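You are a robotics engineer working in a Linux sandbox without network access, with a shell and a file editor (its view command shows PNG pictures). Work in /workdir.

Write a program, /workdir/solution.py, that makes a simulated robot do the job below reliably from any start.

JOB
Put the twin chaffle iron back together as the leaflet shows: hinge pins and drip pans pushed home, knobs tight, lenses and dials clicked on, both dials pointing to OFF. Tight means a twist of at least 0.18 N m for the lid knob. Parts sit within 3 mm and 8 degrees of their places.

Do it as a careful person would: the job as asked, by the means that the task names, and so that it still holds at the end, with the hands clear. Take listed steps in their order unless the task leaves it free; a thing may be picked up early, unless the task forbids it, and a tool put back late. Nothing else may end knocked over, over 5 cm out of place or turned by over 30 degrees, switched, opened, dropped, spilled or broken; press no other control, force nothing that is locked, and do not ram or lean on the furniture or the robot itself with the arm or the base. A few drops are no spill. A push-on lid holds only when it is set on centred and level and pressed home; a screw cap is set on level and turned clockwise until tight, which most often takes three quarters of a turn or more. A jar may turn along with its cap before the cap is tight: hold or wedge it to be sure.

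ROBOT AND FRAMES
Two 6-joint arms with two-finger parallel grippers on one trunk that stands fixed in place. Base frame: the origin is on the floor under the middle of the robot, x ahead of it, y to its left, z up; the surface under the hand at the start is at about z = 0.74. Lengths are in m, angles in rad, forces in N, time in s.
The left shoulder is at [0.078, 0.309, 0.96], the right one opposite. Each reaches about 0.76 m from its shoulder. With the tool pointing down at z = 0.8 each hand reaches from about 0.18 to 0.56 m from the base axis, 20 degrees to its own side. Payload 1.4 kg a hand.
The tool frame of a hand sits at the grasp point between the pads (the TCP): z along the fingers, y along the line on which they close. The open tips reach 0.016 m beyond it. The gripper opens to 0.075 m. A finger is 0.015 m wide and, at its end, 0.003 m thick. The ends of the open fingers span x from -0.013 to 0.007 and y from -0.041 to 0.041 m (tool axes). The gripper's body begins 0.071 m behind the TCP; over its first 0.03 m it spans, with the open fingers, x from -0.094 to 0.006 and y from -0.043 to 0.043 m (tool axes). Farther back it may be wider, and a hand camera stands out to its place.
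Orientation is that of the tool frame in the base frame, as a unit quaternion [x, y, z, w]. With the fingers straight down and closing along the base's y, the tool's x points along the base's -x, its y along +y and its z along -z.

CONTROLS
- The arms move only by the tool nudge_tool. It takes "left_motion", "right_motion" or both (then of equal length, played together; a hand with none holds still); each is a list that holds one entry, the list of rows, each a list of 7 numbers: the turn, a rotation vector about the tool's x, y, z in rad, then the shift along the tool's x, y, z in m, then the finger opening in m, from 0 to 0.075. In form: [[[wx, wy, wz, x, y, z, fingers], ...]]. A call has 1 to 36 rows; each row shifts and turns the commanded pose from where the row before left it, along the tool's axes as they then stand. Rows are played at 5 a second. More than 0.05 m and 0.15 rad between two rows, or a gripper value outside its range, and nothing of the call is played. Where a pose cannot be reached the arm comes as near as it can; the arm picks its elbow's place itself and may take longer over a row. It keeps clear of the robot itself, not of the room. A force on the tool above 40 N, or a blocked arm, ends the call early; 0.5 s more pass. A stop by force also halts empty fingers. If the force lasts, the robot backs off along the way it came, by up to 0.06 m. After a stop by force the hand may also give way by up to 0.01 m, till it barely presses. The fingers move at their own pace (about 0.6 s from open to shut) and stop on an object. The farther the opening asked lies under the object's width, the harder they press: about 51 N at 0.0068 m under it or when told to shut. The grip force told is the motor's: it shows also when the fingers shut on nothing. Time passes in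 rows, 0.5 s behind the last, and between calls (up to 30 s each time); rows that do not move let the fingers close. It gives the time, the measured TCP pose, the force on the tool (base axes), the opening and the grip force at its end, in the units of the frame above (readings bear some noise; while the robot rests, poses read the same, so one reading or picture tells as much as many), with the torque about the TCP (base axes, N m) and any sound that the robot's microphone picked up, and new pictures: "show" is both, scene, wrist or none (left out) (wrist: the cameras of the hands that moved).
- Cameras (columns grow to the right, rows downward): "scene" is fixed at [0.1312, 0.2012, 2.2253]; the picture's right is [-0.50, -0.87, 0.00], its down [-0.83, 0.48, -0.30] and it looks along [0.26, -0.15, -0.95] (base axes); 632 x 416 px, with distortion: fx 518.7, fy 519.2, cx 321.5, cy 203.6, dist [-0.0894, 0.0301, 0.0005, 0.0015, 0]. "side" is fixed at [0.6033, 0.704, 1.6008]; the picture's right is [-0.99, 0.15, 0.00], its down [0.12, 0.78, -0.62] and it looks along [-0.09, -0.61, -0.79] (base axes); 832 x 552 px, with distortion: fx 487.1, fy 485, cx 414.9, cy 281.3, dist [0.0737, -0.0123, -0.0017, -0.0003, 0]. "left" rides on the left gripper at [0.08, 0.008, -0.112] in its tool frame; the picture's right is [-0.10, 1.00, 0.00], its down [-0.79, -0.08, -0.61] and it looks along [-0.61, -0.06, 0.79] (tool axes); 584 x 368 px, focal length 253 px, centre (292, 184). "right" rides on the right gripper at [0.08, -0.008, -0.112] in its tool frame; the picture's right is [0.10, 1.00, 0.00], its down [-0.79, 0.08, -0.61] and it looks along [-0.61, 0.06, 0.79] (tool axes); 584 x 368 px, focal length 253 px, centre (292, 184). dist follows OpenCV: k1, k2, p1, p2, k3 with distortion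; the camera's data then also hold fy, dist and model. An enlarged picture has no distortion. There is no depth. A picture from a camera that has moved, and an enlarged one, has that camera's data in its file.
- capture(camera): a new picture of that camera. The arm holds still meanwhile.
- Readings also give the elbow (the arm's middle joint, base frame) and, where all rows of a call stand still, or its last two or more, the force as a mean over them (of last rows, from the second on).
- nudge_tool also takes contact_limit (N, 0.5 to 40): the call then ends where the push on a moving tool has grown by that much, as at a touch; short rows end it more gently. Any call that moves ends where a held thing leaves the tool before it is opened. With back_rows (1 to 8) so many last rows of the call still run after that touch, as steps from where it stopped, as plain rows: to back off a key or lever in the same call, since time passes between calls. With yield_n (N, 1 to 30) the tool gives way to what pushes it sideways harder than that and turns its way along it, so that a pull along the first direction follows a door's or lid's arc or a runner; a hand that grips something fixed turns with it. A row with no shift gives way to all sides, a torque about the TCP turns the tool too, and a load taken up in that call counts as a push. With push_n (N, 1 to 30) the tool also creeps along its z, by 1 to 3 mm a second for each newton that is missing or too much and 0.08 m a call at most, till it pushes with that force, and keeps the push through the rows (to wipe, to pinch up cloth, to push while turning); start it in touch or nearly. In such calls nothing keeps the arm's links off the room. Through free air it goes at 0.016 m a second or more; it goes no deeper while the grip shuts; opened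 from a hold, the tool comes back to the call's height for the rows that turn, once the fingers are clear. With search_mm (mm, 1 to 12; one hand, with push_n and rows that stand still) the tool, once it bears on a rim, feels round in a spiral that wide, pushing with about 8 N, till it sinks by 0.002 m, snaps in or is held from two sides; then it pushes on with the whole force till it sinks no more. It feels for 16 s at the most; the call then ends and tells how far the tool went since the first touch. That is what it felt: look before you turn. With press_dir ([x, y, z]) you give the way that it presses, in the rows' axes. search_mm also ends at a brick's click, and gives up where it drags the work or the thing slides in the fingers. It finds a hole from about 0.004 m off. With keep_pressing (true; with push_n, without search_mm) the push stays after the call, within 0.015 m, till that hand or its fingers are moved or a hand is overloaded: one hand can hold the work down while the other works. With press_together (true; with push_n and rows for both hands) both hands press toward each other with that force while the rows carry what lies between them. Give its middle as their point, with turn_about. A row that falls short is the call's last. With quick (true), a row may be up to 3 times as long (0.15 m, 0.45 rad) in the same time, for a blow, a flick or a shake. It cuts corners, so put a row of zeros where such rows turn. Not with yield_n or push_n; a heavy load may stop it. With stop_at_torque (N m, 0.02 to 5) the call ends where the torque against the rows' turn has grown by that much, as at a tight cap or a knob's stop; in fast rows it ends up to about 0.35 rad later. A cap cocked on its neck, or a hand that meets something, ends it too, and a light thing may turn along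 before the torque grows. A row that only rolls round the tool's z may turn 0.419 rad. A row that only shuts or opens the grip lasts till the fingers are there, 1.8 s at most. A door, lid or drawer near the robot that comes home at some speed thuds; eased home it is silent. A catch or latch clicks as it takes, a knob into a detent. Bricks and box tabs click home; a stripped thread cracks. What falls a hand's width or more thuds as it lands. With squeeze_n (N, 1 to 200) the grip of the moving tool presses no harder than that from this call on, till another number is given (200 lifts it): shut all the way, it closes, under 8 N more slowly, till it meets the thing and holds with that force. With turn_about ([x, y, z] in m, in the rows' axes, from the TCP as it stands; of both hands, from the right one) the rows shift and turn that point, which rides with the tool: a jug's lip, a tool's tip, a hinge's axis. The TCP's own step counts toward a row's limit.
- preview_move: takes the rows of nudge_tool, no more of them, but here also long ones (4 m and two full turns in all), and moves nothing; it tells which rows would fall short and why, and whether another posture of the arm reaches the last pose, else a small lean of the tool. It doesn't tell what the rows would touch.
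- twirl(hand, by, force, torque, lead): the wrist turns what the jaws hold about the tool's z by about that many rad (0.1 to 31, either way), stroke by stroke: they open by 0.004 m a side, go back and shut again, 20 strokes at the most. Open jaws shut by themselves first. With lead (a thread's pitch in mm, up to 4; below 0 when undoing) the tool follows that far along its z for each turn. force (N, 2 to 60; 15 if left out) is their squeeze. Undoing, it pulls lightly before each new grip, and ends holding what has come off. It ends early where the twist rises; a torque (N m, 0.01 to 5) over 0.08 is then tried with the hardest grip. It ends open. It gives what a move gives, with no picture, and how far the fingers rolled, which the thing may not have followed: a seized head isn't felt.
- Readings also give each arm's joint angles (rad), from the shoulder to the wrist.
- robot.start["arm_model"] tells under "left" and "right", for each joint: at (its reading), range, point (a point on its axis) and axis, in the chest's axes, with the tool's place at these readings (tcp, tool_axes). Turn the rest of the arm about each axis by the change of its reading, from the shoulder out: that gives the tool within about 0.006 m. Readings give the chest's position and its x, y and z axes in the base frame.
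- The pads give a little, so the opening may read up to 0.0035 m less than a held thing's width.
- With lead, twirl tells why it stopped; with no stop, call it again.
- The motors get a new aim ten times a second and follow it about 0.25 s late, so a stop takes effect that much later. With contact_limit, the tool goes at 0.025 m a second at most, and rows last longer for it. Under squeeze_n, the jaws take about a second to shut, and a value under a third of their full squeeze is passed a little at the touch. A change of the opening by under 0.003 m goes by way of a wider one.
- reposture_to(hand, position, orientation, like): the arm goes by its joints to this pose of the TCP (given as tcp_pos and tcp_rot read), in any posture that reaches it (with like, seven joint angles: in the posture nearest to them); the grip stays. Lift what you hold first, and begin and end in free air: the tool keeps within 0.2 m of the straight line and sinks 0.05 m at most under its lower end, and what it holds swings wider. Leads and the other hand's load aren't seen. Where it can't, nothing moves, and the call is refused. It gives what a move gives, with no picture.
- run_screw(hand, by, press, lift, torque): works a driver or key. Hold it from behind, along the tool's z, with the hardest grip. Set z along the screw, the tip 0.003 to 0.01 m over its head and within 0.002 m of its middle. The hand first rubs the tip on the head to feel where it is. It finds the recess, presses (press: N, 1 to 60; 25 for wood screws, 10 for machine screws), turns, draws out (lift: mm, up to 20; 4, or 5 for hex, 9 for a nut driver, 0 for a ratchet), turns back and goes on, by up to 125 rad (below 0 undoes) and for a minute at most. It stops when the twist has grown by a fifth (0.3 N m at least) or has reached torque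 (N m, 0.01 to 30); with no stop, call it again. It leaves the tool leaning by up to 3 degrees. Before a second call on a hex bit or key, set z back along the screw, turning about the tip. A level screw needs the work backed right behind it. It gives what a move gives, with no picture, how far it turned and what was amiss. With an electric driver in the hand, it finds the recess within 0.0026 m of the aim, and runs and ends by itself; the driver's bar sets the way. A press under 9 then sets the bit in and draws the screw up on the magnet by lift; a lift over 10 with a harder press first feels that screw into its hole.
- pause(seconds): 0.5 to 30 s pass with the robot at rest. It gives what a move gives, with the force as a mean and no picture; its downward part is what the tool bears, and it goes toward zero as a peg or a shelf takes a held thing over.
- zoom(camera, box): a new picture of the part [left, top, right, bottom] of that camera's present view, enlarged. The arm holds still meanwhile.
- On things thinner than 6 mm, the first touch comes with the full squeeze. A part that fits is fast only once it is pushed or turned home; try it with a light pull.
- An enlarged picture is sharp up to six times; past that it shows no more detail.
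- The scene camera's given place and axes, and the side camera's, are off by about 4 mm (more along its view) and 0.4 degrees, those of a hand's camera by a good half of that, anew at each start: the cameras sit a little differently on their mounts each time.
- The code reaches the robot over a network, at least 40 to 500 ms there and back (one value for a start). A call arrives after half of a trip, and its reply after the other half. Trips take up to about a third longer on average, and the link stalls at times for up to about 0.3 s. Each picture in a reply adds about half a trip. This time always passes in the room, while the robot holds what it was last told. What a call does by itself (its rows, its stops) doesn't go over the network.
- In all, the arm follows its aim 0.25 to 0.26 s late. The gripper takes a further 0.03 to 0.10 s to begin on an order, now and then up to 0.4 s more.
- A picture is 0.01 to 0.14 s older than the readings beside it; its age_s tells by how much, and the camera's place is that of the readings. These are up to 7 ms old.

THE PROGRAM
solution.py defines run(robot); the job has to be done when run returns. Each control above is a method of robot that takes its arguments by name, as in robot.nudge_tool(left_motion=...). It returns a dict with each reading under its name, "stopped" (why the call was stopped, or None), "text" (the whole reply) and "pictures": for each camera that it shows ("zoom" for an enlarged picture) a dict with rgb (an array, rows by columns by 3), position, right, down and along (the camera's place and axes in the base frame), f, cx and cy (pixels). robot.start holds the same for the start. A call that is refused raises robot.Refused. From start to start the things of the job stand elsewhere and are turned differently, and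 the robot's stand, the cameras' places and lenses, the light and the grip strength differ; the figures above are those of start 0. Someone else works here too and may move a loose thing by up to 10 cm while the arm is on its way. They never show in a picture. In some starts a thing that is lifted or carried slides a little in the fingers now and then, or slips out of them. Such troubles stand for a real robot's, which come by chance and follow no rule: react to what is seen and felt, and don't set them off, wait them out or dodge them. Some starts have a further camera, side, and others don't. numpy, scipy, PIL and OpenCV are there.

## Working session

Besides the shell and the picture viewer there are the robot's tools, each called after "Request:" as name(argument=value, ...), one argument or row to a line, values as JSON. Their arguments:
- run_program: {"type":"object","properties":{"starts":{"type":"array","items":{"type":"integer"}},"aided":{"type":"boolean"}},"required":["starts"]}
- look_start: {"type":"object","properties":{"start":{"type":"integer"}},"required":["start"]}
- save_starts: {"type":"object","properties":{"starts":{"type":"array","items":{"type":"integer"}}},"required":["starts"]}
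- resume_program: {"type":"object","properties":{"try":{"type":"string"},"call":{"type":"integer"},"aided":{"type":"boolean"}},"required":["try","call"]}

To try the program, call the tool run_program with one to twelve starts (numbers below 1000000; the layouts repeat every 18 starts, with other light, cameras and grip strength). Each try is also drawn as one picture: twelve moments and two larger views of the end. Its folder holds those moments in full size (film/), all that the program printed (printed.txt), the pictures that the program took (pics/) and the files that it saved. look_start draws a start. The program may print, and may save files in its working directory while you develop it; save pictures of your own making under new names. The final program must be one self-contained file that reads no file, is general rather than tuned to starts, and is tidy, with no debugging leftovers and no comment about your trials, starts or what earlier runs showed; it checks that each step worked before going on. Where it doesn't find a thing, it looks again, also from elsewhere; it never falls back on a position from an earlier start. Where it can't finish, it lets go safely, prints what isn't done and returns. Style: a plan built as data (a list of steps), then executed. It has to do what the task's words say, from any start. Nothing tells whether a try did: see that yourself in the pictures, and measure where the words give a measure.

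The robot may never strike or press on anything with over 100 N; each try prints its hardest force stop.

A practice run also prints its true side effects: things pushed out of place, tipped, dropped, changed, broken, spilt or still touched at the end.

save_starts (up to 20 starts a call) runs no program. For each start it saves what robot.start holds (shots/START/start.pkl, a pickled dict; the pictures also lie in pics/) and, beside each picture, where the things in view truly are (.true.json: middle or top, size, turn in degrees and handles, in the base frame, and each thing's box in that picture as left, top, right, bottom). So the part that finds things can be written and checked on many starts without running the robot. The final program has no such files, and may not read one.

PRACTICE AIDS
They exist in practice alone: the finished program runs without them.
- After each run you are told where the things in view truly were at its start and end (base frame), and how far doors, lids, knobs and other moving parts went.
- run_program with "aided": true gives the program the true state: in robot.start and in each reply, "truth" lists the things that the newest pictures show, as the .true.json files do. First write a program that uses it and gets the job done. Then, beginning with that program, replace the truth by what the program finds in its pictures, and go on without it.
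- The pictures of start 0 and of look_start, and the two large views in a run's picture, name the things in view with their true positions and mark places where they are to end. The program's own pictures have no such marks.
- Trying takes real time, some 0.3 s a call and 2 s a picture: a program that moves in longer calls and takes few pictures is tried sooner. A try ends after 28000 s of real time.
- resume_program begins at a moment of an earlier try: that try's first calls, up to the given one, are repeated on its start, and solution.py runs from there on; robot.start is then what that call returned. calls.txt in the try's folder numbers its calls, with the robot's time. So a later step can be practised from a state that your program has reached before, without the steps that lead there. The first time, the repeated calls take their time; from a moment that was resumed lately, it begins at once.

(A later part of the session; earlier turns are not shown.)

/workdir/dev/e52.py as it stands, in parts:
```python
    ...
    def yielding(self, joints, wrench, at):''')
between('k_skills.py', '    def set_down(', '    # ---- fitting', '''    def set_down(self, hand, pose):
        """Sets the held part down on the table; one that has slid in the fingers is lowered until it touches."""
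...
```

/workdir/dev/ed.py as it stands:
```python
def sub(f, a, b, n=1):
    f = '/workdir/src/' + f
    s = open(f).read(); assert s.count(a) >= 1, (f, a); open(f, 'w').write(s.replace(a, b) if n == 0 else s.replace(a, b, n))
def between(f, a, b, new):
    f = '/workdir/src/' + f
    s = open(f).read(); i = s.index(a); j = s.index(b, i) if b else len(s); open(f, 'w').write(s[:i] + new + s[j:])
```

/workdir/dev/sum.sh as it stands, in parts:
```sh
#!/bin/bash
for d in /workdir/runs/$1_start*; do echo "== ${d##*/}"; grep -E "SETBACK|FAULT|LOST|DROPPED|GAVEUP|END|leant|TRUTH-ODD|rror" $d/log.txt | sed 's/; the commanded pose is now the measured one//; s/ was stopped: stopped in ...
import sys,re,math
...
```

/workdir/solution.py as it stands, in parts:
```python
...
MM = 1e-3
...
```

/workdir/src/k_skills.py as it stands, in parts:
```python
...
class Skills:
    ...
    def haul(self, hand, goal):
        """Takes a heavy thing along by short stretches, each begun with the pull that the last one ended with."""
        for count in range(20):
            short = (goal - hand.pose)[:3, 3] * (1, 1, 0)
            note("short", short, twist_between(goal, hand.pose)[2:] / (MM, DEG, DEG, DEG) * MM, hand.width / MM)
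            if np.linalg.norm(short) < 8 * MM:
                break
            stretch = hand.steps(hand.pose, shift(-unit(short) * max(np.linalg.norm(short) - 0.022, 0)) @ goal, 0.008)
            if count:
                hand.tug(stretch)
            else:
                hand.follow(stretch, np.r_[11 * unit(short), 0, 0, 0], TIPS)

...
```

Request:
run_program(
  starts=[46,47,49,58,50],
  aided=true,
)

```text
start 46: the program ran to its end; ended at 394 s after 156 calls; force stops 0; side effects: none; picture: runs/042_start46/film.png
truly, at the start (base frame, m): twin chaffle iron base middle [0.534, -0.12, 0.781], turned -90.0 degrees; heating ring middle [0.31, 0.195, 0.744], turned 54.0 degrees; lower waffle plate middle [0.462, 0.156, 0.748], turned -83.0 degrees; upper waffle plate middle [0.353, 0.324, 0.764], turned -169.0 degrees; teal iron lid middle [0.577, 0.351, 0.755], turned -105.0 degrees; hinge pin middle [0.386, 0.033, 0.748], turned -56.0 degrees; drip pan middle [0.674, 0.152, 0.75], turned 120.0 degrees; heating ring middle [0.291, -0.363, 0.744], turned 82.0 degrees; lower waffle plate middle [0.531, -0.378, 0.748], turned -89.0 degrees; upper waffle plate middle [0.391, -0.521, 0.764], turned 16.0 degrees; yellow iron lid middle [0.64, -0.568, 0.755], turned -5.0 degrees; hinge pin middle [0.692, -0.134, 0.748], turned 46.0 degrees; drip pan middle [0.678, -0.355, 0.75], turned -102.0 degrees; lid knob middle [0.362, -0.052, 0.75], turned -129.0 degrees; heat dial middle [0.315, 0.006, 0.749], turned 56.0 degrees; lamp lens middle [0.432, -0.362, 0.747], turned -83.0 degrees
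truly, at the end (base frame, m): twin chaffle iron base middle [0.538, -0.052, 0.781], turned -90.0 degrees; heating ring middle [0.552, 0.022, 0.778], turned 4.0 degrees; lower waffle plate middle [0.462, 0.156, 0.748], turned -83.0 degrees; upper waffle plate middle [0.353, 0.324, 0.764], turned -169.0 degrees; teal iron lid middle [0.577, 0.351, 0.755], turned -105.0 degrees; hinge pin middle [0.386, 0.033, 0.748], turned -56.0 degrees; drip pan middle [0.674, 0.152, 0.75], turned 120.0 degrees; heating ring middle [0.552, -0.126, 0.778], turned 176.0 degrees; lower waffle plate middle [0.531, -0.378, 0.748], turned -89.0 degrees; upper waffle plate middle [0.391, -0.521, 0.764], turned 16.0 degrees; yellow iron lid middle [0.64, -0.568, 0.755], turned -5.0 degrees; hinge pin middle [0.692, -0.134, 0.748], turned 46.0 degrees; drip pan middle [0.678, -0.355, 0.75], turned -102.0 degrees; lid knob middle [0.362, -0.052, 0.75], turned -129.0 degrees; heat dial middle [0.315, 0.006, 0.749], turned 56.0 degrees; lamp lens middle [0.432, -0.362, 0.747], turned -83.0 degrees
Setback while trying to fit the heating ring (left): the base is not where it was

start 47: the program ran to its end; ended at 326 s after 163 calls; force stops 0; side effects: none; picture: runs/042_start47/film.png
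truly, at the start (base frame, m): twin chaffle iron base middle [0.534, -0.02, 0.781], turned -90.0 degrees; heating ring middle [0.542, 0.37, 0.744], turned 119.0 degrees; lower waffle plate middle [0.544, 0.201, 0.748], turned -93.0 degrees; upper waffle plate middle [0.389, 0.471, 0.764], turned -84.0 degrees; teal iron lid middle [0.694, 0.374, 0.755], turned -87.0 degrees; hinge pin middle [0.695, -0.095, 0.748], turned 131.0 degrees; drip pan middle [0.685, 0.227, 0.75], turned 9.0 degrees; heating ring middle [0.425, -0.372, 0.744], turned 163.0 degrees; lower waffle plate middle [0.472, -0.266, 0.748], turned -89.0 degrees; upper waffle plate middle [0.372, -0.477, 0.764], turned 89.0 degrees; yellow iron lid middle [0.647, -0.503, 0.755], turned -70.0 degrees; hinge pin middle [0.383, -0.138, 0.748], turned -65.0 degrees; drip pan middle [0.664, -0.249, 0.75], turned -178.0 degrees; lid knob middle [0.383, -0.006, 0.75], turned 18.0 degrees; heat dial middle [0.356, 0.333, 0.749], turned -177.0 degrees; lamp lens middle [0.317, -0.061, 0.747], turned -23.0 degrees
truly, at the end (base frame, m): twin chaffle iron base middle [0.532, 0.068, 0.781], turned -91.0 degrees; heating ring middle [0.548, 0.14, 0.778], turned 113.0 degrees; lower waffle plate middle [0.544, 0.299, 0.748], turned -80.0 degrees; upper waffle plate middle [0.389, 0.471, 0.764], turned -84.0 degrees; teal iron lid middle [0.694, 0.374, 0.755], turned -87.0 degrees; hinge pin middle [0.695, -0.095, 0.748], turned 131.0 degrees; drip pan middle [0.685, 0.227, 0.75], turned 9.0 degrees; heating ring middle [0.545, -0.008, 0.778], turned -100.0 degrees; lower waffle plate middle [0.472, -0.266, 0.748], turned -89.0 degrees; upper waffle plate middle [0.372, -0.477, 0.764], turned 89.0 degrees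; yellow iron lid middle [0.647, -0.503, 0.755], turned -70.0 degrees; hinge pin middle [0.383, -0.138, 0.748], turned -65.0 degrees; drip pan middle [0.664, -0.249, 0.75], turned -178.0 degrees; lid knob middle [0.383, -0.006, 0.75], turned 18.0 degrees; heat dial middle [0.356, 0.333, 0.749], turned -177.0 degrees; lamp lens middle [0.317, -0.061, 0.747], turned -23.0 degrees

start 49: the program ran to its end; ended at 499 s after 226 calls; force stops 0; side effects: none; picture: runs/042_start49/film.png
truly, at the start (base frame, m): twin chaffle iron base middle [0.527, 0.068, 0.781], turned -89.0 degrees; heating ring middle [0.361, 0.255, 0.744], turned 178.0 degrees; lower waffle plate middle [0.544, 0.337, 0.748], turned -5.0 degrees; upper waffle plate middle [0.312, 0.531, 0.764], turned 2.0 degrees; teal iron lid middle [0.518, 0.522, 0.755], turned -153.0 degrees; hinge pin middle [0.767, 0.393, 0.748], turned -89.0 degrees; drip pan middle [0.693, 0.268, 0.75], turned -177.0 degrees; heating ring middle [0.366, -0.124, 0.744], turned 177.0 degrees; lower waffle plate middle [0.571, -0.162, 0.748], turned -84.0 degrees; upper waffle plate middle [0.417, -0.397, 0.764], turned -11.0 degrees; yellow iron lid middle [0.561, -0.399, 0.755], turned -2.0 degrees; hinge pin middle [0.688, -0.001, 0.748], turned 140.0 degrees; drip pan middle [0.724, -0.256, 0.75], turned 136.0 degrees; lid knob middle [0.369, -0.041, 0.75], turned 69.0 degrees; heat dial middle [0.328, 0.174, 0.749], turned -158.0 degrees; lamp lens middle [0.386, 0.423, 0.747], turned -170.0 degrees
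truly, at the end (base frame, m): twin chaffle iron base middle [0.442, -0.112, 0.781], turned -86.0 degrees; heating ring middle [0.452, -0.036, 0.778], turned -77.0 degrees; lower waffle plate middle [0.544, 0.337, 0.748], turned -5.0 degrees; upper waffle plate middle [0.312, 0.531, 0.764], turned 2.0 degrees; teal iron lid middle [0.518, 0.522, 0.755], turned -153.0 degrees; hinge pin middle [0.767, 0.393, 0.748], turned -89.0 degrees; drip pan middle [0.693, 0.268, 0.75], turned -177.0 degrees; heating ring middle [0.463, -0.184, 0.778], turned -134.0 degrees; lower waffle plate middle [0.339, 0.264, 0.748], turned -40.0 degrees; upper waffle plate middle [0.417, -0.397, 0.764], turned -11.0 degrees; yellow iron lid middle [0.561, -0.399, 0.755], turned -2.0 degrees; hinge pin middle [0.688, -0.001, 0.748], turned 140.0 degrees; drip pan middle [0.724, -0.256, 0.75], turned 136.0 degrees; lid knob middle [0.37, -0.321, 0.75], turned 33.0 degrees; heat dial middle [0.328, 0.174, 0.749], turned -158.0 degrees; lamp lens middle [0.386, 0.423, 0.747], turned -170.0 degrees
Setback while trying to bring the base within reach: the left arm was stopped: stopped in row 6 (left hand): the arm was blocked; the commanded pose is now the measured one

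start 58: the program ran to its end; ended at 302 s after 150 calls; force stops 0; side effects: none; picture: runs/042_start58/film.png
truly, at the start (base frame, m): twin chaffle iron base middle [0.579, -0.065, 0.781], turned 177.0 degrees; heating ring middle [0.488, 0.098, 0.744], turned -174.0 degrees; lower waffle plate middle [0.488, 0.21, 0.748], turned -91.0 degrees; upper waffle plate middle [0.396, 0.437, 0.764], turned 91.0 degrees; teal iron lid middle [0.566, 0.389, 0.755], turned 109.0 degrees; hinge pin middle [0.694, 0.333, 0.748], turned 126.0 degrees; drip pan middle [0.657, 0.171, 0.75], turned -174.0 degrees; heating ring middle [0.371, -0.093, 0.744], turned 94.0 degrees; lower waffle plate middle [0.487, -0.272, 0.748], turned -82.0 degrees; upper waffle plate middle [0.383, -0.437, 0.764], turned -6.0 degrees; yellow iron lid middle [0.598, -0.476, 0.755], turned 175.0 degrees; hinge pin middle [0.524, -0.366, 0.748], turned 7.0 degrees; drip pan middle [0.651, -0.277, 0.75], turned -154.0 degrees; lid knob middle [0.364, -0.161, 0.75], turned 119.0 degrees; heat dial middle [0.325, 0.168, 0.749], turned -5.0 degrees; lamp lens middle [0.293, -0.011, 0.747], turned -118.0 degrees
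truly, at the end (base frame, m): twin chaffle iron base middle [0.553, -0.038, 0.781], turned 175.0 degrees; heating ring middle [0.479, -0.045, 0.778], turned -155.0 degrees; lower waffle plate middle [0.488, 0.21, 0.748], turned -91.0 degrees; upper waffle plate middle [0.396, 0.437, 0.764], turned 91.0 degrees; teal iron lid middle [0.566, 0.389, 0.755], turned 109.0 degrees; hinge pin middle [0.694, 0.333, 0.748], turned 126.0 degrees; drip pan middle [0.657, 0.171, 0.75], turned -174.0 degrees; heating ring middle [0.627, -0.059, 0.778], turned 129.0 degrees; lower waffle plate middle [0.487, -0.272, 0.748], turned -82.0 degrees; upper waffle plate middle [0.383, -0.437, 0.764], turned -6.0 degrees; yellow iron lid middle [0.598, -0.476, 0.755], turned 175.0 degrees; hinge pin middle [0.524, -0.366, 0.748], turned 7.0 degrees; drip pan middle [0.651, -0.277, 0.75], turned -154.0 degrees; lid knob middle [0.364, -0.161, 0.75], turned 119.0 degrees; heat dial middle [0.325, 0.168, 0.749], turned -5.0 degrees; lamp lens middle [0.293, -0.011, 0.747], turned -118.0 degrees

start 50: the program ran to its end; ended at 290 s after 134 calls; force stops 0; side effects: none; picture: runs/042_start50/film.png
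truly, at the start (base frame, m): twin chaffle iron base middle [0.577, -0.172, 0.781], turned 4.0 degrees; heating ring middle [0.363, 0.102, 0.744], turned -120.0 degrees; lower waffle plate middle [0.498, 0.176, 0.748], turned -79.0 degrees; upper waffle plate middle [0.384, 0.345, 0.764], turned 66.0 degrees; teal iron lid middle [0.706, 0.241, 0.755], turned -26.0 degrees; hinge pin middle [0.499, 0.053, 0.748], turned -41.0 degrees; drip pan middle [0.644, 0.007, 0.75], turned 115.0 degrees; heating ring middle [0.352, -0.328, 0.744], turned 127.0 degrees; lower waffle plate middle [0.492, -0.41, 0.748], turned -92.0 degrees; upper waffle plate middle [0.343, -0.541, 0.764], turned -91.0 degrees; yellow iron lid middle [0.569, -0.598, 0.755], turned 138.0 degrees; hinge pin middle [0.659, -0.36, 0.748], turned 119.0 degrees; drip pan middle [0.761, -0.432, 0.75], turned -161.0 degrees; lid knob middle [0.304, -0.111, 0.75], turned -135.0 degrees; heat dial middle [0.429, 0.016, 0.749], turned 12.0 degrees; lamp lens middle [0.476, -0.002, 0.747], turned 17.0 degrees
truly, at the end (base frame, m): twin chaffle iron base middle [0.548, -0.174, 0.781], turned 4.0 degrees; heating ring middle [0.621, -0.156, 0.778], turned -179.0 degrees; lower waffle plate middle [0.498, 0.176, 0.748], turned -79.0 degrees; upper waffle plate middle [0.384, 0.345, 0.764], turned 66.0 degrees; teal iron lid middle [0.706, 0.241, 0.755], turned -26.0 degrees; hinge pin middle [0.499, 0.053, 0.748], turned -41.0 degrees; drip pan middle [0.644, 0.007, 0.75], turned 115.0 degrees; heating ring middle [0.474, -0.164, 0.778], turned 89.0 degrees; lower waffle plate middle [0.492, -0.41, 0.748], turned -92.0 degrees; upper waffle plate middle [0.343, -0.541, 0.764], turned -91.0 degrees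; yellow iron lid middle [0.569, -0.598, 0.755], turned 138.0 degrees; hinge pin middle [0.659, -0.36, 0.748], turned 119.0 degrees; drip pan middle [0.761, -0.432, 0.75], turned -161.0 degrees; lid knob middle [0.304, -0.111, 0.75], turned -135.0 degrees; heat dial middle [0.429, 0.016, 0.749], turned 12.0 degrees; lamp lens middle [0.476, -0.002, 0.747], turned 17.0 degrees
```

```bash
cd /workdir; for s in 46 47 49 58 50; do echo "== $s"; grep -E "MOVE.*base|  drag|short|dragged|SETBACK|stopped" runs/042_start$s/log.txt | sed 's/; the commanded pose is now the measured one//' | cut -c1-200 | head -40; done
```

```text
== 46
  SETBACK fit the heating ring (left) the base is not where it was t=128 call=52
MOVE t=367 base None
== 47
MOVE t=188 base ('left', 22.1, [0.527, -0.022], 'DRAG', 14, 'tilt', 35, ([0.53, 0.08], 0))
  drag 43.0 54.0 [ -0.8 100.2   0. ]
  short [ -0.8 100.2   0. ] [0. 0. 0. 0.] 43.0
  short [ 0.8 86.1  0. ] [-1.7 -0.2 -0.8  0.3] 43.0
  short [ 2.5 64.4  0. ] [-1.2 -0.9  0.6 -0.2] 42.8
  short [ 3.4 45.6 -0. ] [ 0.  -1.1  0.9 -0.2] 42.1
  short [ 3.6 27.9 -0. ] [ 1.8 -1.   0.6 -0.3] 41.9
  short [ 2.7 10.5 -0. ] [ 3.5 -0.6  0.  -0.7] 40.8
  short [ 1.7  5.  -0. ] [ 4.1 -0.2 -0.2 -0.8] 40.6
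  dragged [-2.4 87.7  6.3 -1.3 -0.6 -1.3]
MOVE t=311 base None
== 49
MOVE t=180 base ('left', 54.4, [0.536, 0.065], 'DRAG', 15, 'tilt', 40, ([0.44, -0.14], 0))
  drag 43.7 54.0 [ -99.8 -199.6    0. ]
  short [ -99.8 -199.6    0. ] [0. 0. 0. 0.] 43.7
  short [ -94.  -183.3   -0. ] [ 1.7 -0.4 -0.1 -0.6] 43.1
  short [ -85.1 -167.4   -0. ] [ 2.7  0.8 -0.4  0.5] 42.8
  short [ -77.4 -154.    -0. ] [ 4.1  1.7 -0.8  0.6] 42.1
  short [ -73.5 -145.6   -0. ] [ 4.8  1.9 -1.1  0.8] 42.0
  SETBACK bring the base within reach the left arm was stopped: stopped in row 6 (left hand): the arm was blocked t=386 call=173
MOVE t=404 base ('right', 38.9, [0.508, 0.013], 'DRAG', 12, 'tilt', 25, ([0.45, -0.13], 0))
  drag 42.8 54.0 [ -60. -140.    0.]
  short [ -60. -140.    0.] [0. 0. 0. 0.] 42.8
  short [ -53.8 -126.5    0. ] [-0.9  0.3 -1.5  0.1] 42.7
  short [ -45.  -108.2    0. ] [-0.3  0.7  0.2  0.4] 42.7
  short [-35. -89.  -0.] [0.2 0.5 0.7 0.3] 42.3
  short [-25.4 -70.6  -0. ] [ 1.3  0.5  0.3 -0. ] 42.3
  short [-17.3 -53.4  -0. ] [1.7 0.4 0.3 0. ] 42.4
  short [-10.  -36.2  -0. ] [ 2.4  0.8 -0.1  0.1] 42.4
  short [ -3.8 -18.5  -0. ] [ 3.   1.1 -0.   0.4] 42.1
  short [-0.9 -8.  -0. ] [ 3.9  1.4 -0.1 -0.1] 42.2
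  short [-0.3 -5.5 -0. ] [ 4.1  1.4 -0.2 -0.1] 42.0
  dragged [ -57.8 -128.4    5.9    2.7   -0.8    0.1]
MOVE t=484 base None
== 58
MOVE t=180 base ('right', 18.0, [0.591, -0.069], 'DRAG', 38, 'tilt', 50, ([0.55, -0.03], 0))
  drag 44.3 54.0 [-39.7  40.4   0. ]
  short [-39.7  40.4   0. ] [0. 0. 0. 0.] 44.3
  short [-30.4  30.9  -0. ] [ 1.2  0.8 -1.3  0. ] 43.6
  short [-17.7  18.4  -0. ] [ 1.6 -0.9 -0.8 -0.9] 43.1
  short [-6.8  6.5 -0. ] [ 3.  -1.1 -0.5 -1. ] 42.8
  short [-5.5  5.8 -0. ] [ 3.2 -0.9 -0.7 -1. ] 42.3
  dragged [-28.   30.8   4.1  -1.   -2.1  -1.8]
MOVE t=288 base None
== 50
MOVE t=186 base ('right', 24.2, [0.577, -0.167], 'DRAG', 15, 'tilt', 40, ([0.54, -0.17], 0))
  drag 43.3 54.0 [-40.4   0.4   0. ]
  short [-40.4   0.4   0. ] [0. 0. 0. 0.] 43.3
  short [-23.1  -1.1  -0. ] [ 0.5  0.  -1.6  0.1] 43.3
  short [-5.8  0.4 -0. ] [ 0.8 -0.1 -0.9  0.1] 42.6
  dragged [-30.3  -1.3   1.2  -0.2  -2.    0.1]
MOVE t=271 base None
```

```bash
cd /workdir/dev; cat > e53.py <<'EOF'
from ed import *
sub('k_skills.py', '''        """Takes a heavy thing along by short stretches, each begun with the pull that the last one ended with."""''',
 '''        """Takes a heavy thing along by short stretches, each begun with the pull of the last, until the fingers ride up on it."""''')
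sub('k_skills.py', '''hand.width / MM)
            if np.linalg.norm(short) < 8 * MM:''', '''hand.width / MM)
            if np.linalg.norm(short) < 8 * MM or (hand.pose - goal)[2, 3] > 6 * MM:''')
EOF
python3 e53.py; python3 build.py; cd ..; sed -n 1,60p solution.py; grep -n "open(\|pickle\|truth\|CFG" solution.py
```

```text
2862 lines; longest 145 over 130: 24
"""Puts the twin chaffle iron together as its leaflet shows.

The scene camera maps the table top and finds the parts. The speckles of that map and the
edges of the iron tell each hand camera where it truly is, which corrects the arms' readings.
Every part is measured in the fingers, set in place by feel, and looked at afterwards.
"""
import contextlib
import functools
import itertools
import math
from dataclasses import dataclass, field

import cv2
import numpy as np
from scipy.ndimage import maximum_filter1d
from scipy.spatial import ConvexHull

cv2.setNumThreads(1)

MM = 1e-3
DEG = math.pi / 180
TABLE = 0.74
UP = np.array([0.0, 0.0, 1.0])


class Setback(Exception):
    """A move or a check did not come off; the step may be tried anew."""


# ---------------------------------------------------------------- poses

def unit(v):
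    v = np.asarray(v, float)
    return v / np.maximum(np.linalg.norm(v, axis=-1, keepdims=True), 1e-12)


def wrap(angle):
    return (angle + math.pi) % (2 * math.pi) - math.pi


def rotation(vector):
    return cv2.Rodrigues(np.asarray(vector, float).reshape(3, 1))[0]


def rotation_vector(matrix):
    sine = 0.5 * np.array([matrix[2, 1] - matrix[1, 2], matrix[0, 2] - matrix[2, 0], matrix[1, 0] - matrix[0, 1]])
    size, cosine = np.linalg.norm(sine), 0.5 * (np.trace(matrix) - 1)
    if cosine < -0.9:
        return cv2.Rodrigues(np.ascontiguousarray(matrix))[0].ravel()
    return sine * (math.atan2(size, cosine) / size if size > 1e-12 else 1.0)


def turn(axis, angle):
    """4 x 4 turns about the x, y or z axis (0, 1, 2), for one angle or an array of them."""
    angle = np.asarray(angle, float)
    out = np.zeros(angle.shape + (4, 4))
    i, j = (axis + 1) % 3, (axis + 2) % 3
    out[..., axis, axis] = out[..., 3, 3] = 1
    out[..., i, i] = out[..., j, j] = np.cos(angle)
    out[..., j, i] = np.sin(angle)
```

Request:
run_program(
  starts=[100,101,102,103,104,105,106,107,108,109],
)

```text
start 100: the program ran to its end; ended at 2827 s after 1211 calls; force stops 0; side effects: none; picture: runs/043_start100/film.png
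truly, at the start (base frame, m): twin chaffle iron base middle [0.534, -0.12, 0.781], turned -90.0 degrees; heating ring middle [0.31, 0.195, 0.744], turned 54.0 degrees; lower waffle plate middle [0.462, 0.156, 0.748], turned -83.0 degrees; upper waffle plate middle [0.353, 0.324, 0.764], turned -169.0 degrees; teal iron lid middle [0.577, 0.351, 0.755], turned -105.0 degrees; hinge pin middle [0.386, 0.033, 0.748], turned -56.0 degrees; drip pan middle [0.674, 0.152, 0.75], turned 120.0 degrees; heating ring middle [0.291, -0.363, 0.744], turned 82.0 degrees; lower waffle plate middle [0.531, -0.378, 0.748], turned -89.0 degrees; upper waffle plate middle [0.391, -0.521, 0.764], turned 16.0 degrees; yellow iron lid middle [0.64, -0.568, 0.755], turned -5.0 degrees; hinge pin middle [0.692, -0.134, 0.748], turned 46.0 degrees; drip pan middle [0.678, -0.355, 0.75], turned -102.0 degrees; lid knob middle [0.362, -0.052, 0.75], turned -129.0 degrees; heat dial middle [0.315, 0.006, 0.749], turned 56.0 degrees; lamp lens middle [0.432, -0.362, 0.747], turned -83.0 degrees
truly, at the end (base frame, m): twin chaffle iron base middle [0.479, -0.041, 0.781], turned -92.0 degrees; heating ring middle [0.494, 0.032, 0.778], turned -16.0 degrees; lower waffle plate middle [0.478, 0.033, 0.792], turned -92.0 degrees; upper waffle plate middle [0.505, 0.031, 0.82], turned -91.0 degrees; teal iron lid middle [0.509, 0.031, 0.817], turned -91.0 degrees; hinge pin middle [0.571, 0.039, 0.811], turned -92.0 degrees; drip pan middle [0.389, -0.112, 0.76], turned -92.0 degrees; heating ring middle [0.49, -0.116, 0.778], turned 58.0 degrees; lower waffle plate middle [0.474, -0.115, 0.792], turned -91.0 degrees; upper waffle plate middle [0.502, -0.116, 0.82], turned -91.0 degrees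; yellow iron lid middle [0.505, -0.116, 0.817], turned -91.0 degrees; hinge pin middle [0.567, -0.126, 0.811], turned 89.0 degrees; drip pan middle [0.393, 0.036, 0.76], turned -92.0 degrees; lid knob middle [0.495, 0.031, 0.843], turned -105.0 degrees; heat dial middle [0.4, 0.081, 0.783], turned -89.0 degrees; lamp lens middle [0.396, -0.067, 0.781], turned 116.0 degrees
Setback while trying to fit the drip pan (left): the right arm was stopped: stopped in row 1 (right hand): the held thing left the tool; the commanded pose is now the measured one
The iron is put together.

start 101: the program ran to its end; ended at 575 s after 270 calls; force stops 0; side effects: ti upper1 is still touched; picture: runs/043_start101/film.png
truly, at the start (base frame, m): twin chaffle iron base middle [0.534, -0.02, 0.781], turned -90.0 degrees; heating ring middle [0.542, 0.37, 0.744], turned 119.0 degrees; lower waffle plate middle [0.544, 0.201, 0.748], turned -93.0 degrees; upper waffle plate middle [0.389, 0.471, 0.764], turned -84.0 degrees; teal iron lid middle [0.694, 0.374, 0.755], turned -87.0 degrees; hinge pin middle [0.695, -0.095, 0.748], turned 131.0 degrees; drip pan middle [0.685, 0.227, 0.75], turned 9.0 degrees; heating ring middle [0.425, -0.372, 0.744], turned 163.0 degrees; lower waffle plate middle [0.472, -0.266, 0.748], turned -89.0 degrees; upper waffle plate middle [0.372, -0.477, 0.764], turned 89.0 degrees; yellow iron lid middle [0.647, -0.503, 0.755], turned -70.0 degrees; hinge pin middle [0.383, -0.138, 0.748], turned -65.0 degrees; drip pan middle [0.664, -0.249, 0.75], turned -178.0 degrees; lid knob middle [0.383, -0.006, 0.75], turned 18.0 degrees; heat dial middle [0.356, 0.333, 0.749], turned -177.0 degrees; lamp lens middle [0.317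, -0.061, 0.747], turned -23.0 degrees
truly, at the end (base frame, m): twin chaffle iron base middle [0.535, 0.008, 0.781], turned -90.0 degrees; heating ring middle [0.55, 0.081, 0.778], turned 114.0 degrees; lower waffle plate middle [0.53, 0.081, 0.792], turned -91.0 degrees; upper waffle plate middle [0.559, 0.081, 0.82], turned -91.0 degrees; teal iron lid middle [0.694, 0.374, 0.755], turned -87.0 degrees; hinge pin middle [0.695, -0.095, 0.748], turned 131.0 degrees; drip pan middle [0.685, 0.227, 0.75], turned 9.0 degrees; heating ring middle [0.549, -0.067, 0.778], turned 143.0 degrees; lower waffle plate middle [0.531, -0.066, 0.792], turned -90.0 degrees; upper waffle plate middle [0.119, -0.517, 0.983], turned 129.0 degrees; yellow iron lid middle [0.647, -0.503, 0.755], turned -70.0 degrees; hinge pin middle [0.383, -0.138, 0.748], turned -65.0 degrees; drip pan middle [0.664, -0.249, 0.75], turned -178.0 degrees; lid knob middle [0.383, -0.006, 0.75], turned 18.0 degrees; heat dial middle [0.356, 0.333, 0.749], turned -177.0 degrees; lamp lens middle [0.317, -0.061, 0.747], turned -23.0 degrees
Setback while trying to fit the upper plate (right): the upper plate has moved in the fingers
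Setback while trying to fit the upper plate (right): there is no free way
Setback while trying to fit the upper plate (right): there is no free way
Setback while trying to fit the upper plate (right): there is no free way
Setback while trying to fit the upper plate (right): there is no free way
Setback while trying to fit the upper plate (right): there is no free way
Setback while trying to fit the upper plate (right): there is no free way
Setback while trying to fit the upper plate (right): there is no free way
Setback while trying to fit the upper plate (right): there is no free way
Setback while trying to fit the upper plate (right): there is no free way
Not done: fit the upper plate (right); fit the teal lid (left); fit the yellow lid (right); fit the hinge pin (left); fit the hinge pin (right); fit the lid knob (left); fit the lid knob (right); fit the lamp lens (left); fit the lamp lens (right); fit the heat dial (left); fit the heat dial (right); fit the drip pan (left); fit the drip pan (right); look the iron over

start 102: the program ran to its end; ended at 2554 s after 1195 calls; force stops 0; side effects: none; picture: runs/043_start102/film.png
truly, at the start (base frame, m): twin chaffle iron base middle [0.534, -0.02, 0.781], turned -90.0 degrees; heating ring middle [0.375, 0.119, 0.744], turned 171.0 degrees; lower waffle plate middle [0.526, 0.216, 0.748], turned 93.0 degrees; upper waffle plate middle [0.408, 0.416, 0.764], turned 29.0 degrees; teal iron lid middle [0.638, 0.396, 0.755], turned 151.0 degrees; hinge pin middle [0.342, 0.209, 0.748], turned 158.0 degrees; drip pan middle [0.79, 0.266, 0.75], turned 76.0 degrees; heating ring middle [0.318, -0.282, 0.744], turned 73.0 degrees; lower waffle plate middle [0.471, -0.274, 0.748],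 turned -3.0 degrees; upper waffle plate middle [0.382, -0.441, 0.764], turned -119.0 degrees; yellow iron lid middle [0.705, -0.462, 0.755], turned 16.0 degrees; hinge pin middle [0.69, -0.208, 0.748], turned -129.0 degrees; drip pan middle [0.657, -0.316, 0.75], turned -87.0 degrees; lid knob middle [0.302, -0.135, 0.75], turned -135.0 degrees; heat dial middle [0.372, 0.025, 0.749], turned -104.0 degrees; lamp lens middle [0.343, -0.06, 0.747], turned 80.0 degrees
truly, at the end (base frame, m): twin chaffle iron base middle [0.534, -0.02, 0.781], turned -90.0 degrees; heating ring middle [0.549, 0.053, 0.778], turned -131.0 degrees; lower waffle plate middle [0.531, -0.094, 0.792], turned -90.0 degrees; upper waffle plate middle [0.559, 0.054, 0.82], turned -90.0 degrees; teal iron lid middle [0.561, 0.054, 0.817], turned -90.0 degrees; hinge pin middle [0.624, 0.063, 0.811], turned -89.0 degrees; drip pan middle [0.446, -0.094, 0.76], turned -90.0 degrees; heating ring middle [0.549, -0.094, 0.778], turned 29.0 degrees; lower waffle plate middle [0.53, 0.054, 0.792], turned -90.0 degrees; upper waffle plate middle [0.558, -0.094, 0.82], turned -90.0 degrees; yellow iron lid middle [0.562, -0.093, 0.817], turned -90.0 degrees; hinge pin middle [0.623, -0.103, 0.811], turned 90.0 degrees; drip pan middle [0.446, 0.053, 0.76], turned -90.0 degrees; lid knob middle [0.548, -0.094, 0.843], turned 102.0 degrees; heat dial middle [0.452, 0.1, 0.783], turned -92.0 degrees; lamp lens middle [0.452, 0.008, 0.781], turned -80.0 degrees
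Setback while trying to fit the drip pan (left): the right arm was stopped: stopped in row 13 (right hand): the held thing left the tool; the commanded pose is now the measured one
Setback while trying to fit the drip pan (left): the drip pan lies the other way up
Setback while trying to fit the drip pan (right): the drip pan lies the other way up
The iron is put together.

start 103: the program ran to its end; ended at 3084 s after 1385 calls; force stops 1, the hardest at 40 N; side effects: none; picture: runs/043_start103/film.png
truly, at the start (base frame, m): twin chaffle iron base middle [0.527, 0.068, 0.781], turned -89.0 degrees; heating ring middle [0.361, 0.255, 0.744], turned 178.0 degrees; lower waffle plate middle [0.544, 0.337, 0.748], turned -5.0 degrees; upper waffle plate middle [0.312, 0.531, 0.764], turned 2.0 degrees; teal iron lid middle [0.518, 0.522, 0.755], turned -153.0 degrees; hinge pin middle [0.767, 0.393, 0.748], turned -89.0 degrees; drip pan middle [0.693, 0.268, 0.75], turned -177.0 degrees; heating ring middle [0.366, -0.124, 0.744], turned 177.0 degrees; lower waffle plate middle [0.571, -0.162, 0.748], turned -84.0 degrees; upper waffle plate middle [0.417, -0.397, 0.764], turned -11.0 degrees; yellow iron lid middle [0.561, -0.399, 0.755], turned -2.0 degrees; hinge pin middle [0.688, -0.001, 0.748], turned 140.0 degrees; drip pan middle [0.724, -0.256, 0.75], turned 136.0 degrees; lid knob middle [0.369, -0.041, 0.75], turned 69.0 degrees; heat dial middle [0.328, 0.174, 0.749], turned -158.0 degrees; lamp lens middle [0.386, 0.423, 0.747], turned -170.0 degrees
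truly, at the end (base frame, m): twin chaffle iron base middle [0.425, -0.117, 0.781], turned -87.0 degrees; heating ring middle [0.437, -0.042, 0.778], turned -83.0 degrees; lower waffle plate middle [0.425, -0.191, 0.792], turned -87.0 degrees; upper waffle plate middle [0.453, -0.19, 0.82], turned -87.0 degrees; teal iron lid middle [0.45, -0.042, 0.817], turned -88.0 degrees; hinge pin middle [0.512, -0.03, 0.811], turned -87.0 degrees; drip pan middle [0.334, -0.047, 0.76], turned -87.0 degrees; heating ring middle [0.444, -0.19, 0.778], turned 111.0 degrees; lower waffle plate middle [0.418, -0.044, 0.792], turned -89.0 degrees; upper waffle plate middle [0.445, -0.042, 0.82], turned -88.0 degrees; yellow iron lid middle [0.456, -0.189, 0.817], turned -87.0 degrees; hinge pin middle [0.519, -0.195, 0.811], turned 93.0 degrees; drip pan middle [0.341, -0.193, 0.76], turned -87.0 degrees; lid knob middle [0.443, -0.19, 0.843], turned 30.0 degrees; heat dial middle [0.338, -0.001, 0.783], turned -89.0 degrees; lamp lens middle [0.345, -0.148, 0.781], turned 161.0 degrees
Setback while trying to fit the heating ring (right): the heating ring is not where it was
Setback while trying to bring the base within reach: the left arm was stopped: stopped in row 6 (left hand): the arm was blocked; the commanded pose is now the measured one
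Setback while trying to bring the base within reach: the right arm was stopped: stopped in row 6 (right hand): the force on the tool passed its limit at 40 N (the readings are from after the stop); the commanded pose is now the measured one
Setback while trying to fit the teal lid (left): the teal lid (left) does not go in
Setback while trying to fit the teal lid (left): the left arm was stopped: stopped in row 5 (left hand): the held thing left the tool; the commanded pose is now the measured one
The iron is put together.

start 104: the program ran to its end; ended at 2257 s after 1184 calls; force stops 0; side effects: none; picture: runs/043_start104/film.png
truly, at the start (base frame, m): twin chaffle iron base middle [0.577, -0.172, 0.781], turned 4.0 degrees; heating ring middle [0.363, 0.102, 0.744], turned -120.0 degrees; lower waffle plate middle [0.498, 0.176, 0.748], turned -79.0 degrees; upper waffle plate middle [0.384, 0.345, 0.764], turned 66.0 degrees; teal iron lid middle [0.706, 0.241, 0.755], turned -26.0 degrees; hinge pin middle [0.499, 0.053, 0.748], turned -41.0 degrees; drip pan middle [0.644, 0.007, 0.75], turned 115.0 degrees; heating ring middle [0.352, -0.328, 0.744], turned 127.0 degrees; lower waffle plate middle [0.492, -0.41, 0.748], turned -92.0 degrees; upper waffle plate middle [0.343, -0.541, 0.764], turned -91.0 degrees; yellow iron lid middle [0.569, -0.598, 0.755], turned 138.0 degrees; hinge pin middle [0.659, -0.36, 0.748], turned 119.0 degrees; drip pan middle [0.761, -0.432, 0.75], turned -161.0 degrees; lid knob middle [0.304, -0.111, 0.75], turned -135.0 degrees; heat dial middle [0.429, 0.016, 0.749], turned 12.0 degrees; lamp lens middle [0.476, -0.002, 0.747], turned 17.0 degrees
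truly, at the end (base frame, m): twin chaffle iron base middle [0.526, -0.193, 0.781], turned 4.0 degrees; heating ring middle [0.6, -0.173, 0.778], turned -177.0 degrees; lower waffle plate middle [0.6, -0.192, 0.792], turned 4.0 degrees; upper waffle plate middle [0.6, -0.164, 0.82], turned 5.0 degrees; teal iron lid middle [0.451, -0.17, 0.817], turned 5.0 degrees; hinge pin middle [0.437, -0.109, 0.811], turned 4.0 degrees; drip pan middle [0.46, -0.285, 0.76], turned 4.0 degrees; heating ring middle [0.452, -0.183, 0.778], turned 80.0 degrees; lower waffle plate middle [0.453, -0.202, 0.792], turned 3.0 degrees; upper waffle plate middle [0.451, -0.174, 0.82], turned 4.0 degrees; yellow iron lid middle [0.598, -0.16, 0.817], turned 5.0 degrees; hinge pin middle [0.602, -0.098, 0.811], turned -176.0 degrees; drip pan middle [0.607, -0.275, 0.76], turned 4.0 degrees; lid knob middle [0.601, -0.174, 0.843], turned 121.0 degrees; heat dial middle [0.412, -0.282, 0.783], turned 6.0 degrees; lamp lens middle [0.504, -0.276, 0.781], turned 38.0 degrees
Setback while trying to fit the lower plate (left): the lower plate (left) does not go in
The iron is put together.

start 105: the program ran to its end; ended at 4178 s after 1682 calls; force stops 0; side effects: none; picture: runs/043_start105/film.png
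truly, at the start (base frame, m): twin chaffle iron base middle [0.533, 0.016, 0.781], turned -92.0 degrees; heating ring middle [0.324, 0.288, 0.744], turned -162.0 degrees; lower waffle plate middle [0.479, 0.268, 0.748], turned -93.0 degrees; upper waffle plate middle [0.423, 0.431, 0.764], turned 139.0 degrees; teal iron lid middle [0.722, 0.438, 0.755], turned 123.0 degrees; hinge pin middle [0.688, -0.011, 0.748], turned 57.0 degrees; drip pan middle [0.658, 0.289, 0.75], turned -102.0 degrees; heating ring middle [0.325, -0.216, 0.744], turned 23.0 degrees; lower waffle plate middle [0.451, -0.226, 0.748], turned -89.0 degrees; upper waffle plate middle [0.379, -0.374, 0.764], turned 23.0 degrees; yellow iron lid middle [0.573, -0.383, 0.755], turned 80.0 degrees; hinge pin middle [0.701, -0.347, 0.748], turned -47.0 degrees; drip pan middle [0.709, -0.237, 0.75], turned -95.0 degrees; lid knob middle [0.3, 0.171, 0.75], turned 32.0 degrees; heat dial middle [0.392, 0.038, 0.749], turned 178.0 degrees; lamp lens middle [0.291, 0.113, 0.747], turned 62.0 degrees
truly, at the end (base frame, m): twin chaffle iron base middle [0.394, -0.063, 0.781], turned -93.0 degrees; heating ring middle [0.413, 0.01, 0.778], turned 101.0 degrees; lower waffle plate middle [0.393, 0.01, 0.792], turned -94.0 degrees; upper waffle plate middle [0.415, -0.138, 0.82], turned -94.0 degrees; teal iron lid middle [0.427, 0.009, 0.817], turned -93.0 degrees; hinge pin middle [0.48, -0.151, 0.811], turned 87.0 degrees; drip pan middle [0.31, 0.017, 0.76], turned -93.0 degrees; heating ring middle [0.405, -0.137, 0.778], turned -33.0 degrees; lower waffle plate middle [0.387, -0.136, 0.792], turned -93.0 degrees; upper waffle plate middle [0.423, 0.009, 0.82], turned -94.0 degrees; yellow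 iron lid middle [0.419, -0.139, 0.817], turned -92.0 degrees; hinge pin middle [0.489, 0.015, 0.811], turned -93.0 degrees; drip pan middle [0.302, -0.134, 0.76], turned -93.0 degrees; lid knob middle [0.405, -0.138, 0.843], turned -57.0 degrees; heat dial middle [0.318, 0.061, 0.783], turned -90.0 degrees; lamp lens middle [0.313, -0.031, 0.781], turned -103.0 degrees
Setback while trying to bring the base within reach: the right arm was stopped: stopped in row 6 (right hand): the arm was blocked; the commanded pose is now the measured one
Setback while trying to bring the base within reach: the left arm was stopped: stopped in row 4 (left hand): the held thing left the tool; the commanded pose is now the measured one
Setback while trying to bring the base within reach: the right arm was stopped: stopped in row 6 (right hand): the arm was blocked; the commanded pose is now the measured one
Setback while trying to fit the drip pan (left): the drip pan has moved in the fingers
Setback while trying to fit the drip pan (left): the drip pan has moved in the fingers
Setback while trying to fit the drip pan (left): the drip pan has moved in the fingers
Setback while trying to fit the drip pan (right): the drip pan has moved in the fingers
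Setback while trying to fit the drip pan (right): the drip pan has moved in the fingers
Setback while trying to fit the drip pan (right): the drip pan has moved in the fingers
Setback while trying to fit the drip pan (right): the drip pan has moved in the fingers
The iron is put together.

start 106: the program ran to its end; ended at 2713 s after 1298 calls; force stops 0; side effects: none; picture: runs/043_start106/film.png
truly, at the start (base frame, m): twin chaffle iron base middle [0.55, -0.011, 0.781], turned -90.0 degrees; heating ring middle [0.339, 0.255, 0.744], turned 77.0 degrees; lower waffle plate middle [0.481, 0.214, 0.748], turned -83.0 degrees; upper waffle plate middle [0.42, 0.44, 0.764], turned 178.0 degrees; teal iron lid middle [0.695, 0.411, 0.755], turned -98.0 degrees; hinge pin middle [0.619, 0.221, 0.748], turned -113.0 degrees; drip pan middle [0.71, 0.261, 0.75], turned -6.0 degrees; heating ring middle [0.299, -0.096, 0.744], turned -95.0 degrees; lower waffle plate middle [0.479, -0.276, 0.748], turned -96.0 degrees; upper waffle plate middle [0.377, -0.469, 0.764], turned -97.0 degrees; yellow iron lid middle [0.567, -0.445, 0.755], turned -107.0 degrees; hinge pin middle [0.368, -0.108, 0.748], turned 101.0 degrees; drip pan middle [0.625, -0.27, 0.75], turned -78.0 degrees; lid knob middle [0.386, 0.084, 0.75], turned 159.0 degrees; heat dial middle [0.438, 0.338, 0.749], turned 108.0 degrees; lamp lens middle [0.336, 0.18, 0.747], turned 168.0 degrees
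truly, at the end (base frame, m): twin chaffle iron base middle [0.516, 0.015, 0.781], turned -91.0 degrees; heating ring middle [0.532, 0.089, 0.778], turned -7.0 degrees; lower waffle plate middle [0.513, 0.089, 0.792], turned -91.0 degrees; upper waffle plate middle [0.544, 0.088, 0.82], turned -91.0 degrees; teal iron lid middle [0.546, 0.088, 0.817], turned -91.0 degrees; hinge pin middle [0.608, 0.096, 0.811], turned -91.0 degrees; drip pan middle [0.427, -0.057, 0.76], turned -91.0 degrees; heating ring middle [0.53, -0.059, 0.778], turned -171.0 degrees; lower waffle plate middle [0.51, -0.06, 0.792], turned -92.0 degrees; upper waffle plate middle [0.539, -0.059, 0.82], turned -91.0 degrees; yellow iron lid middle [0.542, -0.059, 0.817], turned -90.0 degrees; hinge pin middle [0.604, -0.069, 0.811], turned 88.0 degrees; drip pan middle [0.429, 0.09, 0.76], turned -91.0 degrees; lid knob middle [0.534, 0.088, 0.843], turned -173.0 degrees; heat dial middle [0.436, 0.136, 0.783], turned -88.0 degrees; lamp lens middle [0.434, 0.044, 0.781], turned 118.0 degrees
Setback while trying to fit the yellow lid (right): the right arm was stopped: stopped in row 13 (right hand): the held thing left the tool; the commanded pose is now the measured one
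Setback while trying to fit the yellow lid (right): the yellow lid cannot be put aside
Setback while trying to fit the yellow lid (right): the yellow lid cannot be put aside
The iron is put together.

start 107: the program ran to its end; ended at 3692 s after 1554 calls; force stops 0; side effects: none; picture: runs/043_start107/film.png
truly, at the start (base frame, m): twin chaffle iron base middle [0.534, -0.07, 0.781], turned -90.0 degrees; heating ring middle [0.314, 0.091, 0.744], turned -97.0 degrees; lower waffle plate middle [0.557, 0.178, 0.748], turned 78.0 degrees; upper waffle plate middle [0.327, 0.386, 0.764], turned -103.0 degrees; teal iron lid middle [0.554, 0.392, 0.755], turned 13.0 degrees; hinge pin middle [0.69, -0.02, 0.748], turned 3.0 degrees; drip pan middle [0.753, 0.251, 0.75], turned 72.0 degrees; heating ring middle [0.303, -0.304, 0.744], turned 167.0 degrees; lower waffle plate middle [0.479, -0.308, 0.748], turned -84.0 degrees; upper waffle plate middle [0.424, -0.469, 0.764], turned 5.0 degrees; yellow iron lid middle [0.639, -0.44, 0.755], turned 178.0 degrees; hinge pin middle [0.358, -0.145, 0.748], turned -156.0 degrees; drip pan middle [0.679, -0.281, 0.75], turned 7.0 degrees; lid knob middle [0.418, 0.16, 0.75], turned -13.0 degrees; heat dial middle [0.685, 0.057, 0.749], turned 153.0 degrees; lamp lens middle [0.339, -0.367, 0.747], turned -165.0 degrees
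truly, at the end (base frame, m): twin chaffle iron base middle [0.371, -0.007, 0.781], turned -92.0 degrees; heating ring middle [0.389, 0.066, 0.778], turned -148.0 degrees; lower waffle plate middle [0.366, -0.081, 0.792], turned -92.0 degrees; upper waffle plate middle [0.399, 0.066, 0.82], turned -91.0 degrees; teal iron lid middle [0.402, 0.066, 0.817], turned -91.0 degrees; hinge pin middle [0.459, -0.092, 0.811], turned 89.0 degrees; drip pan middle [0.753, 0.251, 0.75], turned 72.0 degrees; heating ring middle [0.384, -0.082, 0.778], turned 110.0 degrees; lower waffle plate middle [0.37, 0.067, 0.792], turned -92.0 degrees; upper waffle plate middle [0.393, -0.081, 0.82], turned -93.0 degrees; yellow iron lid middle [0.396, -0.081, 0.817], turned -92.0 degrees; hinge pin middle [0.463, 0.073, 0.811], turned -90.0 degrees; drip pan middle [0.317, -0.226, 0.75], turned 1.0 degrees; lid knob middle [0.389, 0.066, 0.843], turned 149.0 degrees; heat dial middle [0.286, -0.125, 0.783], turned -89.0 degrees; lamp lens middle [0.289, -0.033, 0.781], turned -63.0 degrees
Setback while trying to fit the heating ring (left): the heating ring is not where it was
Setback while trying to fit the drip pan (left): the drip pan has moved in the fingers
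Setback while trying to fit the drip pan (left): the drip pan has moved in the fingers
Setback while trying to fit the drip pan (left): the drip pan has moved in the fingers
Setback while trying to fit the drip pan (left): the drip pan has moved in the fingers
Setback while trying to fit the drip pan (left): the right arm is held back
Setback while trying to fit the drip pan (left): the drip pan has moved in the fingers
Setback while trying to fit the drip pan (left): the drip pan has moved in the fingers
Setback while trying to fit the drip pan (left): the drip pan (left) cannot be put in from this grip
Setback while trying to fit the drip pan (left): the drip pan has moved in the fingers
Setback while trying to fit the drip pan (left): the drip pan has moved in the fingers
Not done: fit the drip pan (left); fit the drip pan (right); look the iron over

start 108: the program ran to its end; ended at 70 s after 92 calls; force stops 0; side effects: none; picture: runs/043_start108/film.png
truly, at the start (base frame, m): twin chaffle iron base middle [0.534, -0.02, 0.781], turned -90.0 degrees; heating ring middle [0.285, 0.144, 0.744], turned 142.0 degrees; lower waffle plate middle [0.539, 0.222, 0.748], turned 67.0 degrees; upper waffle plate middle [0.372, 0.323, 0.764], turned -7.0 degrees; teal iron lid middle [0.528, 0.407, 0.755], turned 173.0 degrees; hinge pin middle [0.375, 0.088, 0.748], turned 110.0 degrees; drip pan middle [0.688, 0.21, 0.75], turned -26.0 degrees; heating ring middle [0.312, -0.166, 0.744], turned 93.0 degrees; lower waffle plate middle [0.438, -0.28, 0.748], turned -4.0 degrees; upper waffle plate middle [0.348, -0.453, 0.764], turned 109.0 degrees; yellow iron lid middle [0.521, -0.482, 0.755], turned -10.0 degrees; hinge pin middle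 [0.683, 0.015, 0.748], turned 127.0 degrees; drip pan middle [0.658, -0.325, 0.75], turned -169.0 degrees; lid knob middle [0.37, 0.21, 0.75], turned 142.0 degrees; heat dial middle [0.321, -0.052, 0.749], turned -154.0 degrees; lamp lens middle [0.35, 0.15, 0.747], turned -93.0 degrees
truly, at the end (base frame, m): twin chaffle iron base middle [0.534, -0.02, 0.781], turned -90.0 degrees; heating ring middle [0.285, 0.144, 0.744], turned 142.0 degrees; lower waffle plate middle [0.539, 0.222, 0.748], turned 67.0 degrees; upper waffle plate middle [0.372, 0.323, 0.764], turned -7.0 degrees; teal iron lid middle [0.528, 0.407, 0.755], turned 173.0 degrees; hinge pin middle [0.375, 0.088, 0.748], turned 110.0 degrees; drip pan middle [0.688, 0.21, 0.75], turned -26.0 degrees; heating ring middle [0.312, -0.166, 0.744], turned 93.0 degrees; lower waffle plate middle [0.438, -0.28, 0.748], turned -4.0 degrees; upper waffle plate middle [0.348, -0.453, 0.764], turned 109.0 degrees; yellow iron lid middle [0.521, -0.482, 0.755], turned -10.0 degrees; hinge pin middle [0.683, 0.015, 0.748], turned 127.0 degrees; drip pan middle [0.658, -0.325, 0.75], turned -169.0 degrees; lid knob middle [0.37, 0.21, 0.75], turned 142.0 degrees; heat dial middle [0.321, -0.052, 0.749], turned -154.0 degrees; lamp lens middle [0.35, 0.15, 0.747], turned -93.0 degrees
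Setback while trying to find the parts: the table is not in view
Setback while trying to find the parts: the table is not in view
Setback while trying to find the parts: the table is not in view
Setback while trying to find the parts: the table is not in view
Setback while trying to find the parts: the table is not in view
Setback while trying to find the parts: the table is not in view
Setback while trying to find the parts: the table is not in view
Setback while trying to find the parts: the table is not in view
Setback while trying to find the parts: the table is not in view
Setback while trying to find the parts: the table is not in view
Not done: find the parts; fit the heating ring (left); fit the heating ring (right); bring the base within reach; fit the lower plate (left); fit the lower plate (right); fit the upper plate (left); fit the upper plate (right); fit the teal lid (left); fit the yellow lid (right); fit the hinge pin (left); fit the hinge pin (right); fit the lid knob (left); fit the lid knob (right); fit the lamp lens (left); fit the lamp lens (right); fit the heat dial (left); fit the heat dial (right); fit the drip pan (left); fit the drip pan (right); look the iron over

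start 109: the program ran to its end; ended at 3157 s after 1350 calls; force stops 0; side effects: none; picture: runs/043_start109/film.png
truly, at the start (base frame, m): twin chaffle iron base middle [0.596, -0.064, 0.781], turned -86.0 degrees; heating ring middle [0.344, 0.214, 0.744], turned -134.0 degrees; lower waffle plate middle [0.562, 0.164, 0.748], turned -91.0 degrees; upper waffle plate middle [0.371, 0.357, 0.764], turned 48.0 degrees; teal iron lid middle [0.714, 0.356, 0.755], turned -17.0 degrees; hinge pin middle [0.499, 0.35, 0.748], turned 89.0 degrees; drip pan middle [0.711, 0.164, 0.75], turned -171.0 degrees; heating ring middle [0.386, 0.037, 0.744], turned 180.0 degrees; lower waffle plate middle [0.57, -0.311, 0.748], turned -70.0 degrees; upper waffle plate middle [0.402, -0.532, 0.764], turned -160.0 degrees; yellow iron lid middle [0.719, -0.538, 0.755], turned 152.0 degrees; hinge pin middle [0.566, -0.484, 0.748], turned -106.0 degrees; drip pan middle [0.739, -0.312, 0.75], turned 79.0 degrees; lid knob middle [0.367, 0.132, 0.75], turned 175.0 degrees; heat dial middle [0.351, -0.153, 0.749], turned 111.0 degrees; lamp lens middle [0.321, -0.013, 0.747], turned 111.0 degrees
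truly, at the end (base frame, m): twin chaffle iron base middle [0.652, -0.067, 0.781], turned -85.0 degrees; heating ring middle [0.673, -0.141, 0.778], turned -172.0 degrees; lower waffle plate middle [0.642, 0.005, 0.792], turned -85.0 degrees; upper waffle plate middle [0.682, -0.139, 0.82], turned -86.0 degrees; teal iron lid middle [0.674, 0.009, 0.817], turned -85.0 degrees; hinge pin middle [0.735, 0.023, 0.811], turned -85.0 degrees; drip pan middle [0.559, 0.001, 0.76], turned -85.0 degrees; heating ring middle [0.661, 0.007, 0.778], turned 112.0 degrees; lower waffle plate middle [0.656, -0.142, 0.792], turned -85.0 degrees; upper waffle plate middle [0.672, 0.009, 0.82], turned -85.0 degrees; yellow iron lid middle [0.685, -0.138, 0.817], turned -85.0 degrees; hinge pin middle [0.748, -0.143, 0.811], turned 94.0 degrees; drip pan middle [0.571, -0.15, 0.76], turned -85.0 degrees; lid knob middle [0.662, 0.008, 0.843], turned 118.0 degrees; heat dial middle [0.58, -0.194, 0.783], turned -84.0 degrees; lamp lens middle [0.568, -0.046, 0.781], turned 38.0 degrees
Setback while trying to fit the heating ring (left): the base is not where it was
Setback while trying to fit the heating ring (left): the heating ring (left) cannot be put in from this grip
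Setback while trying to fit the hinge pin (right): the hinge pin (right) does not show in its place
Setback while trying to look the iron over: the hinge pin (right) does not show in its place
The iron is put together.
```

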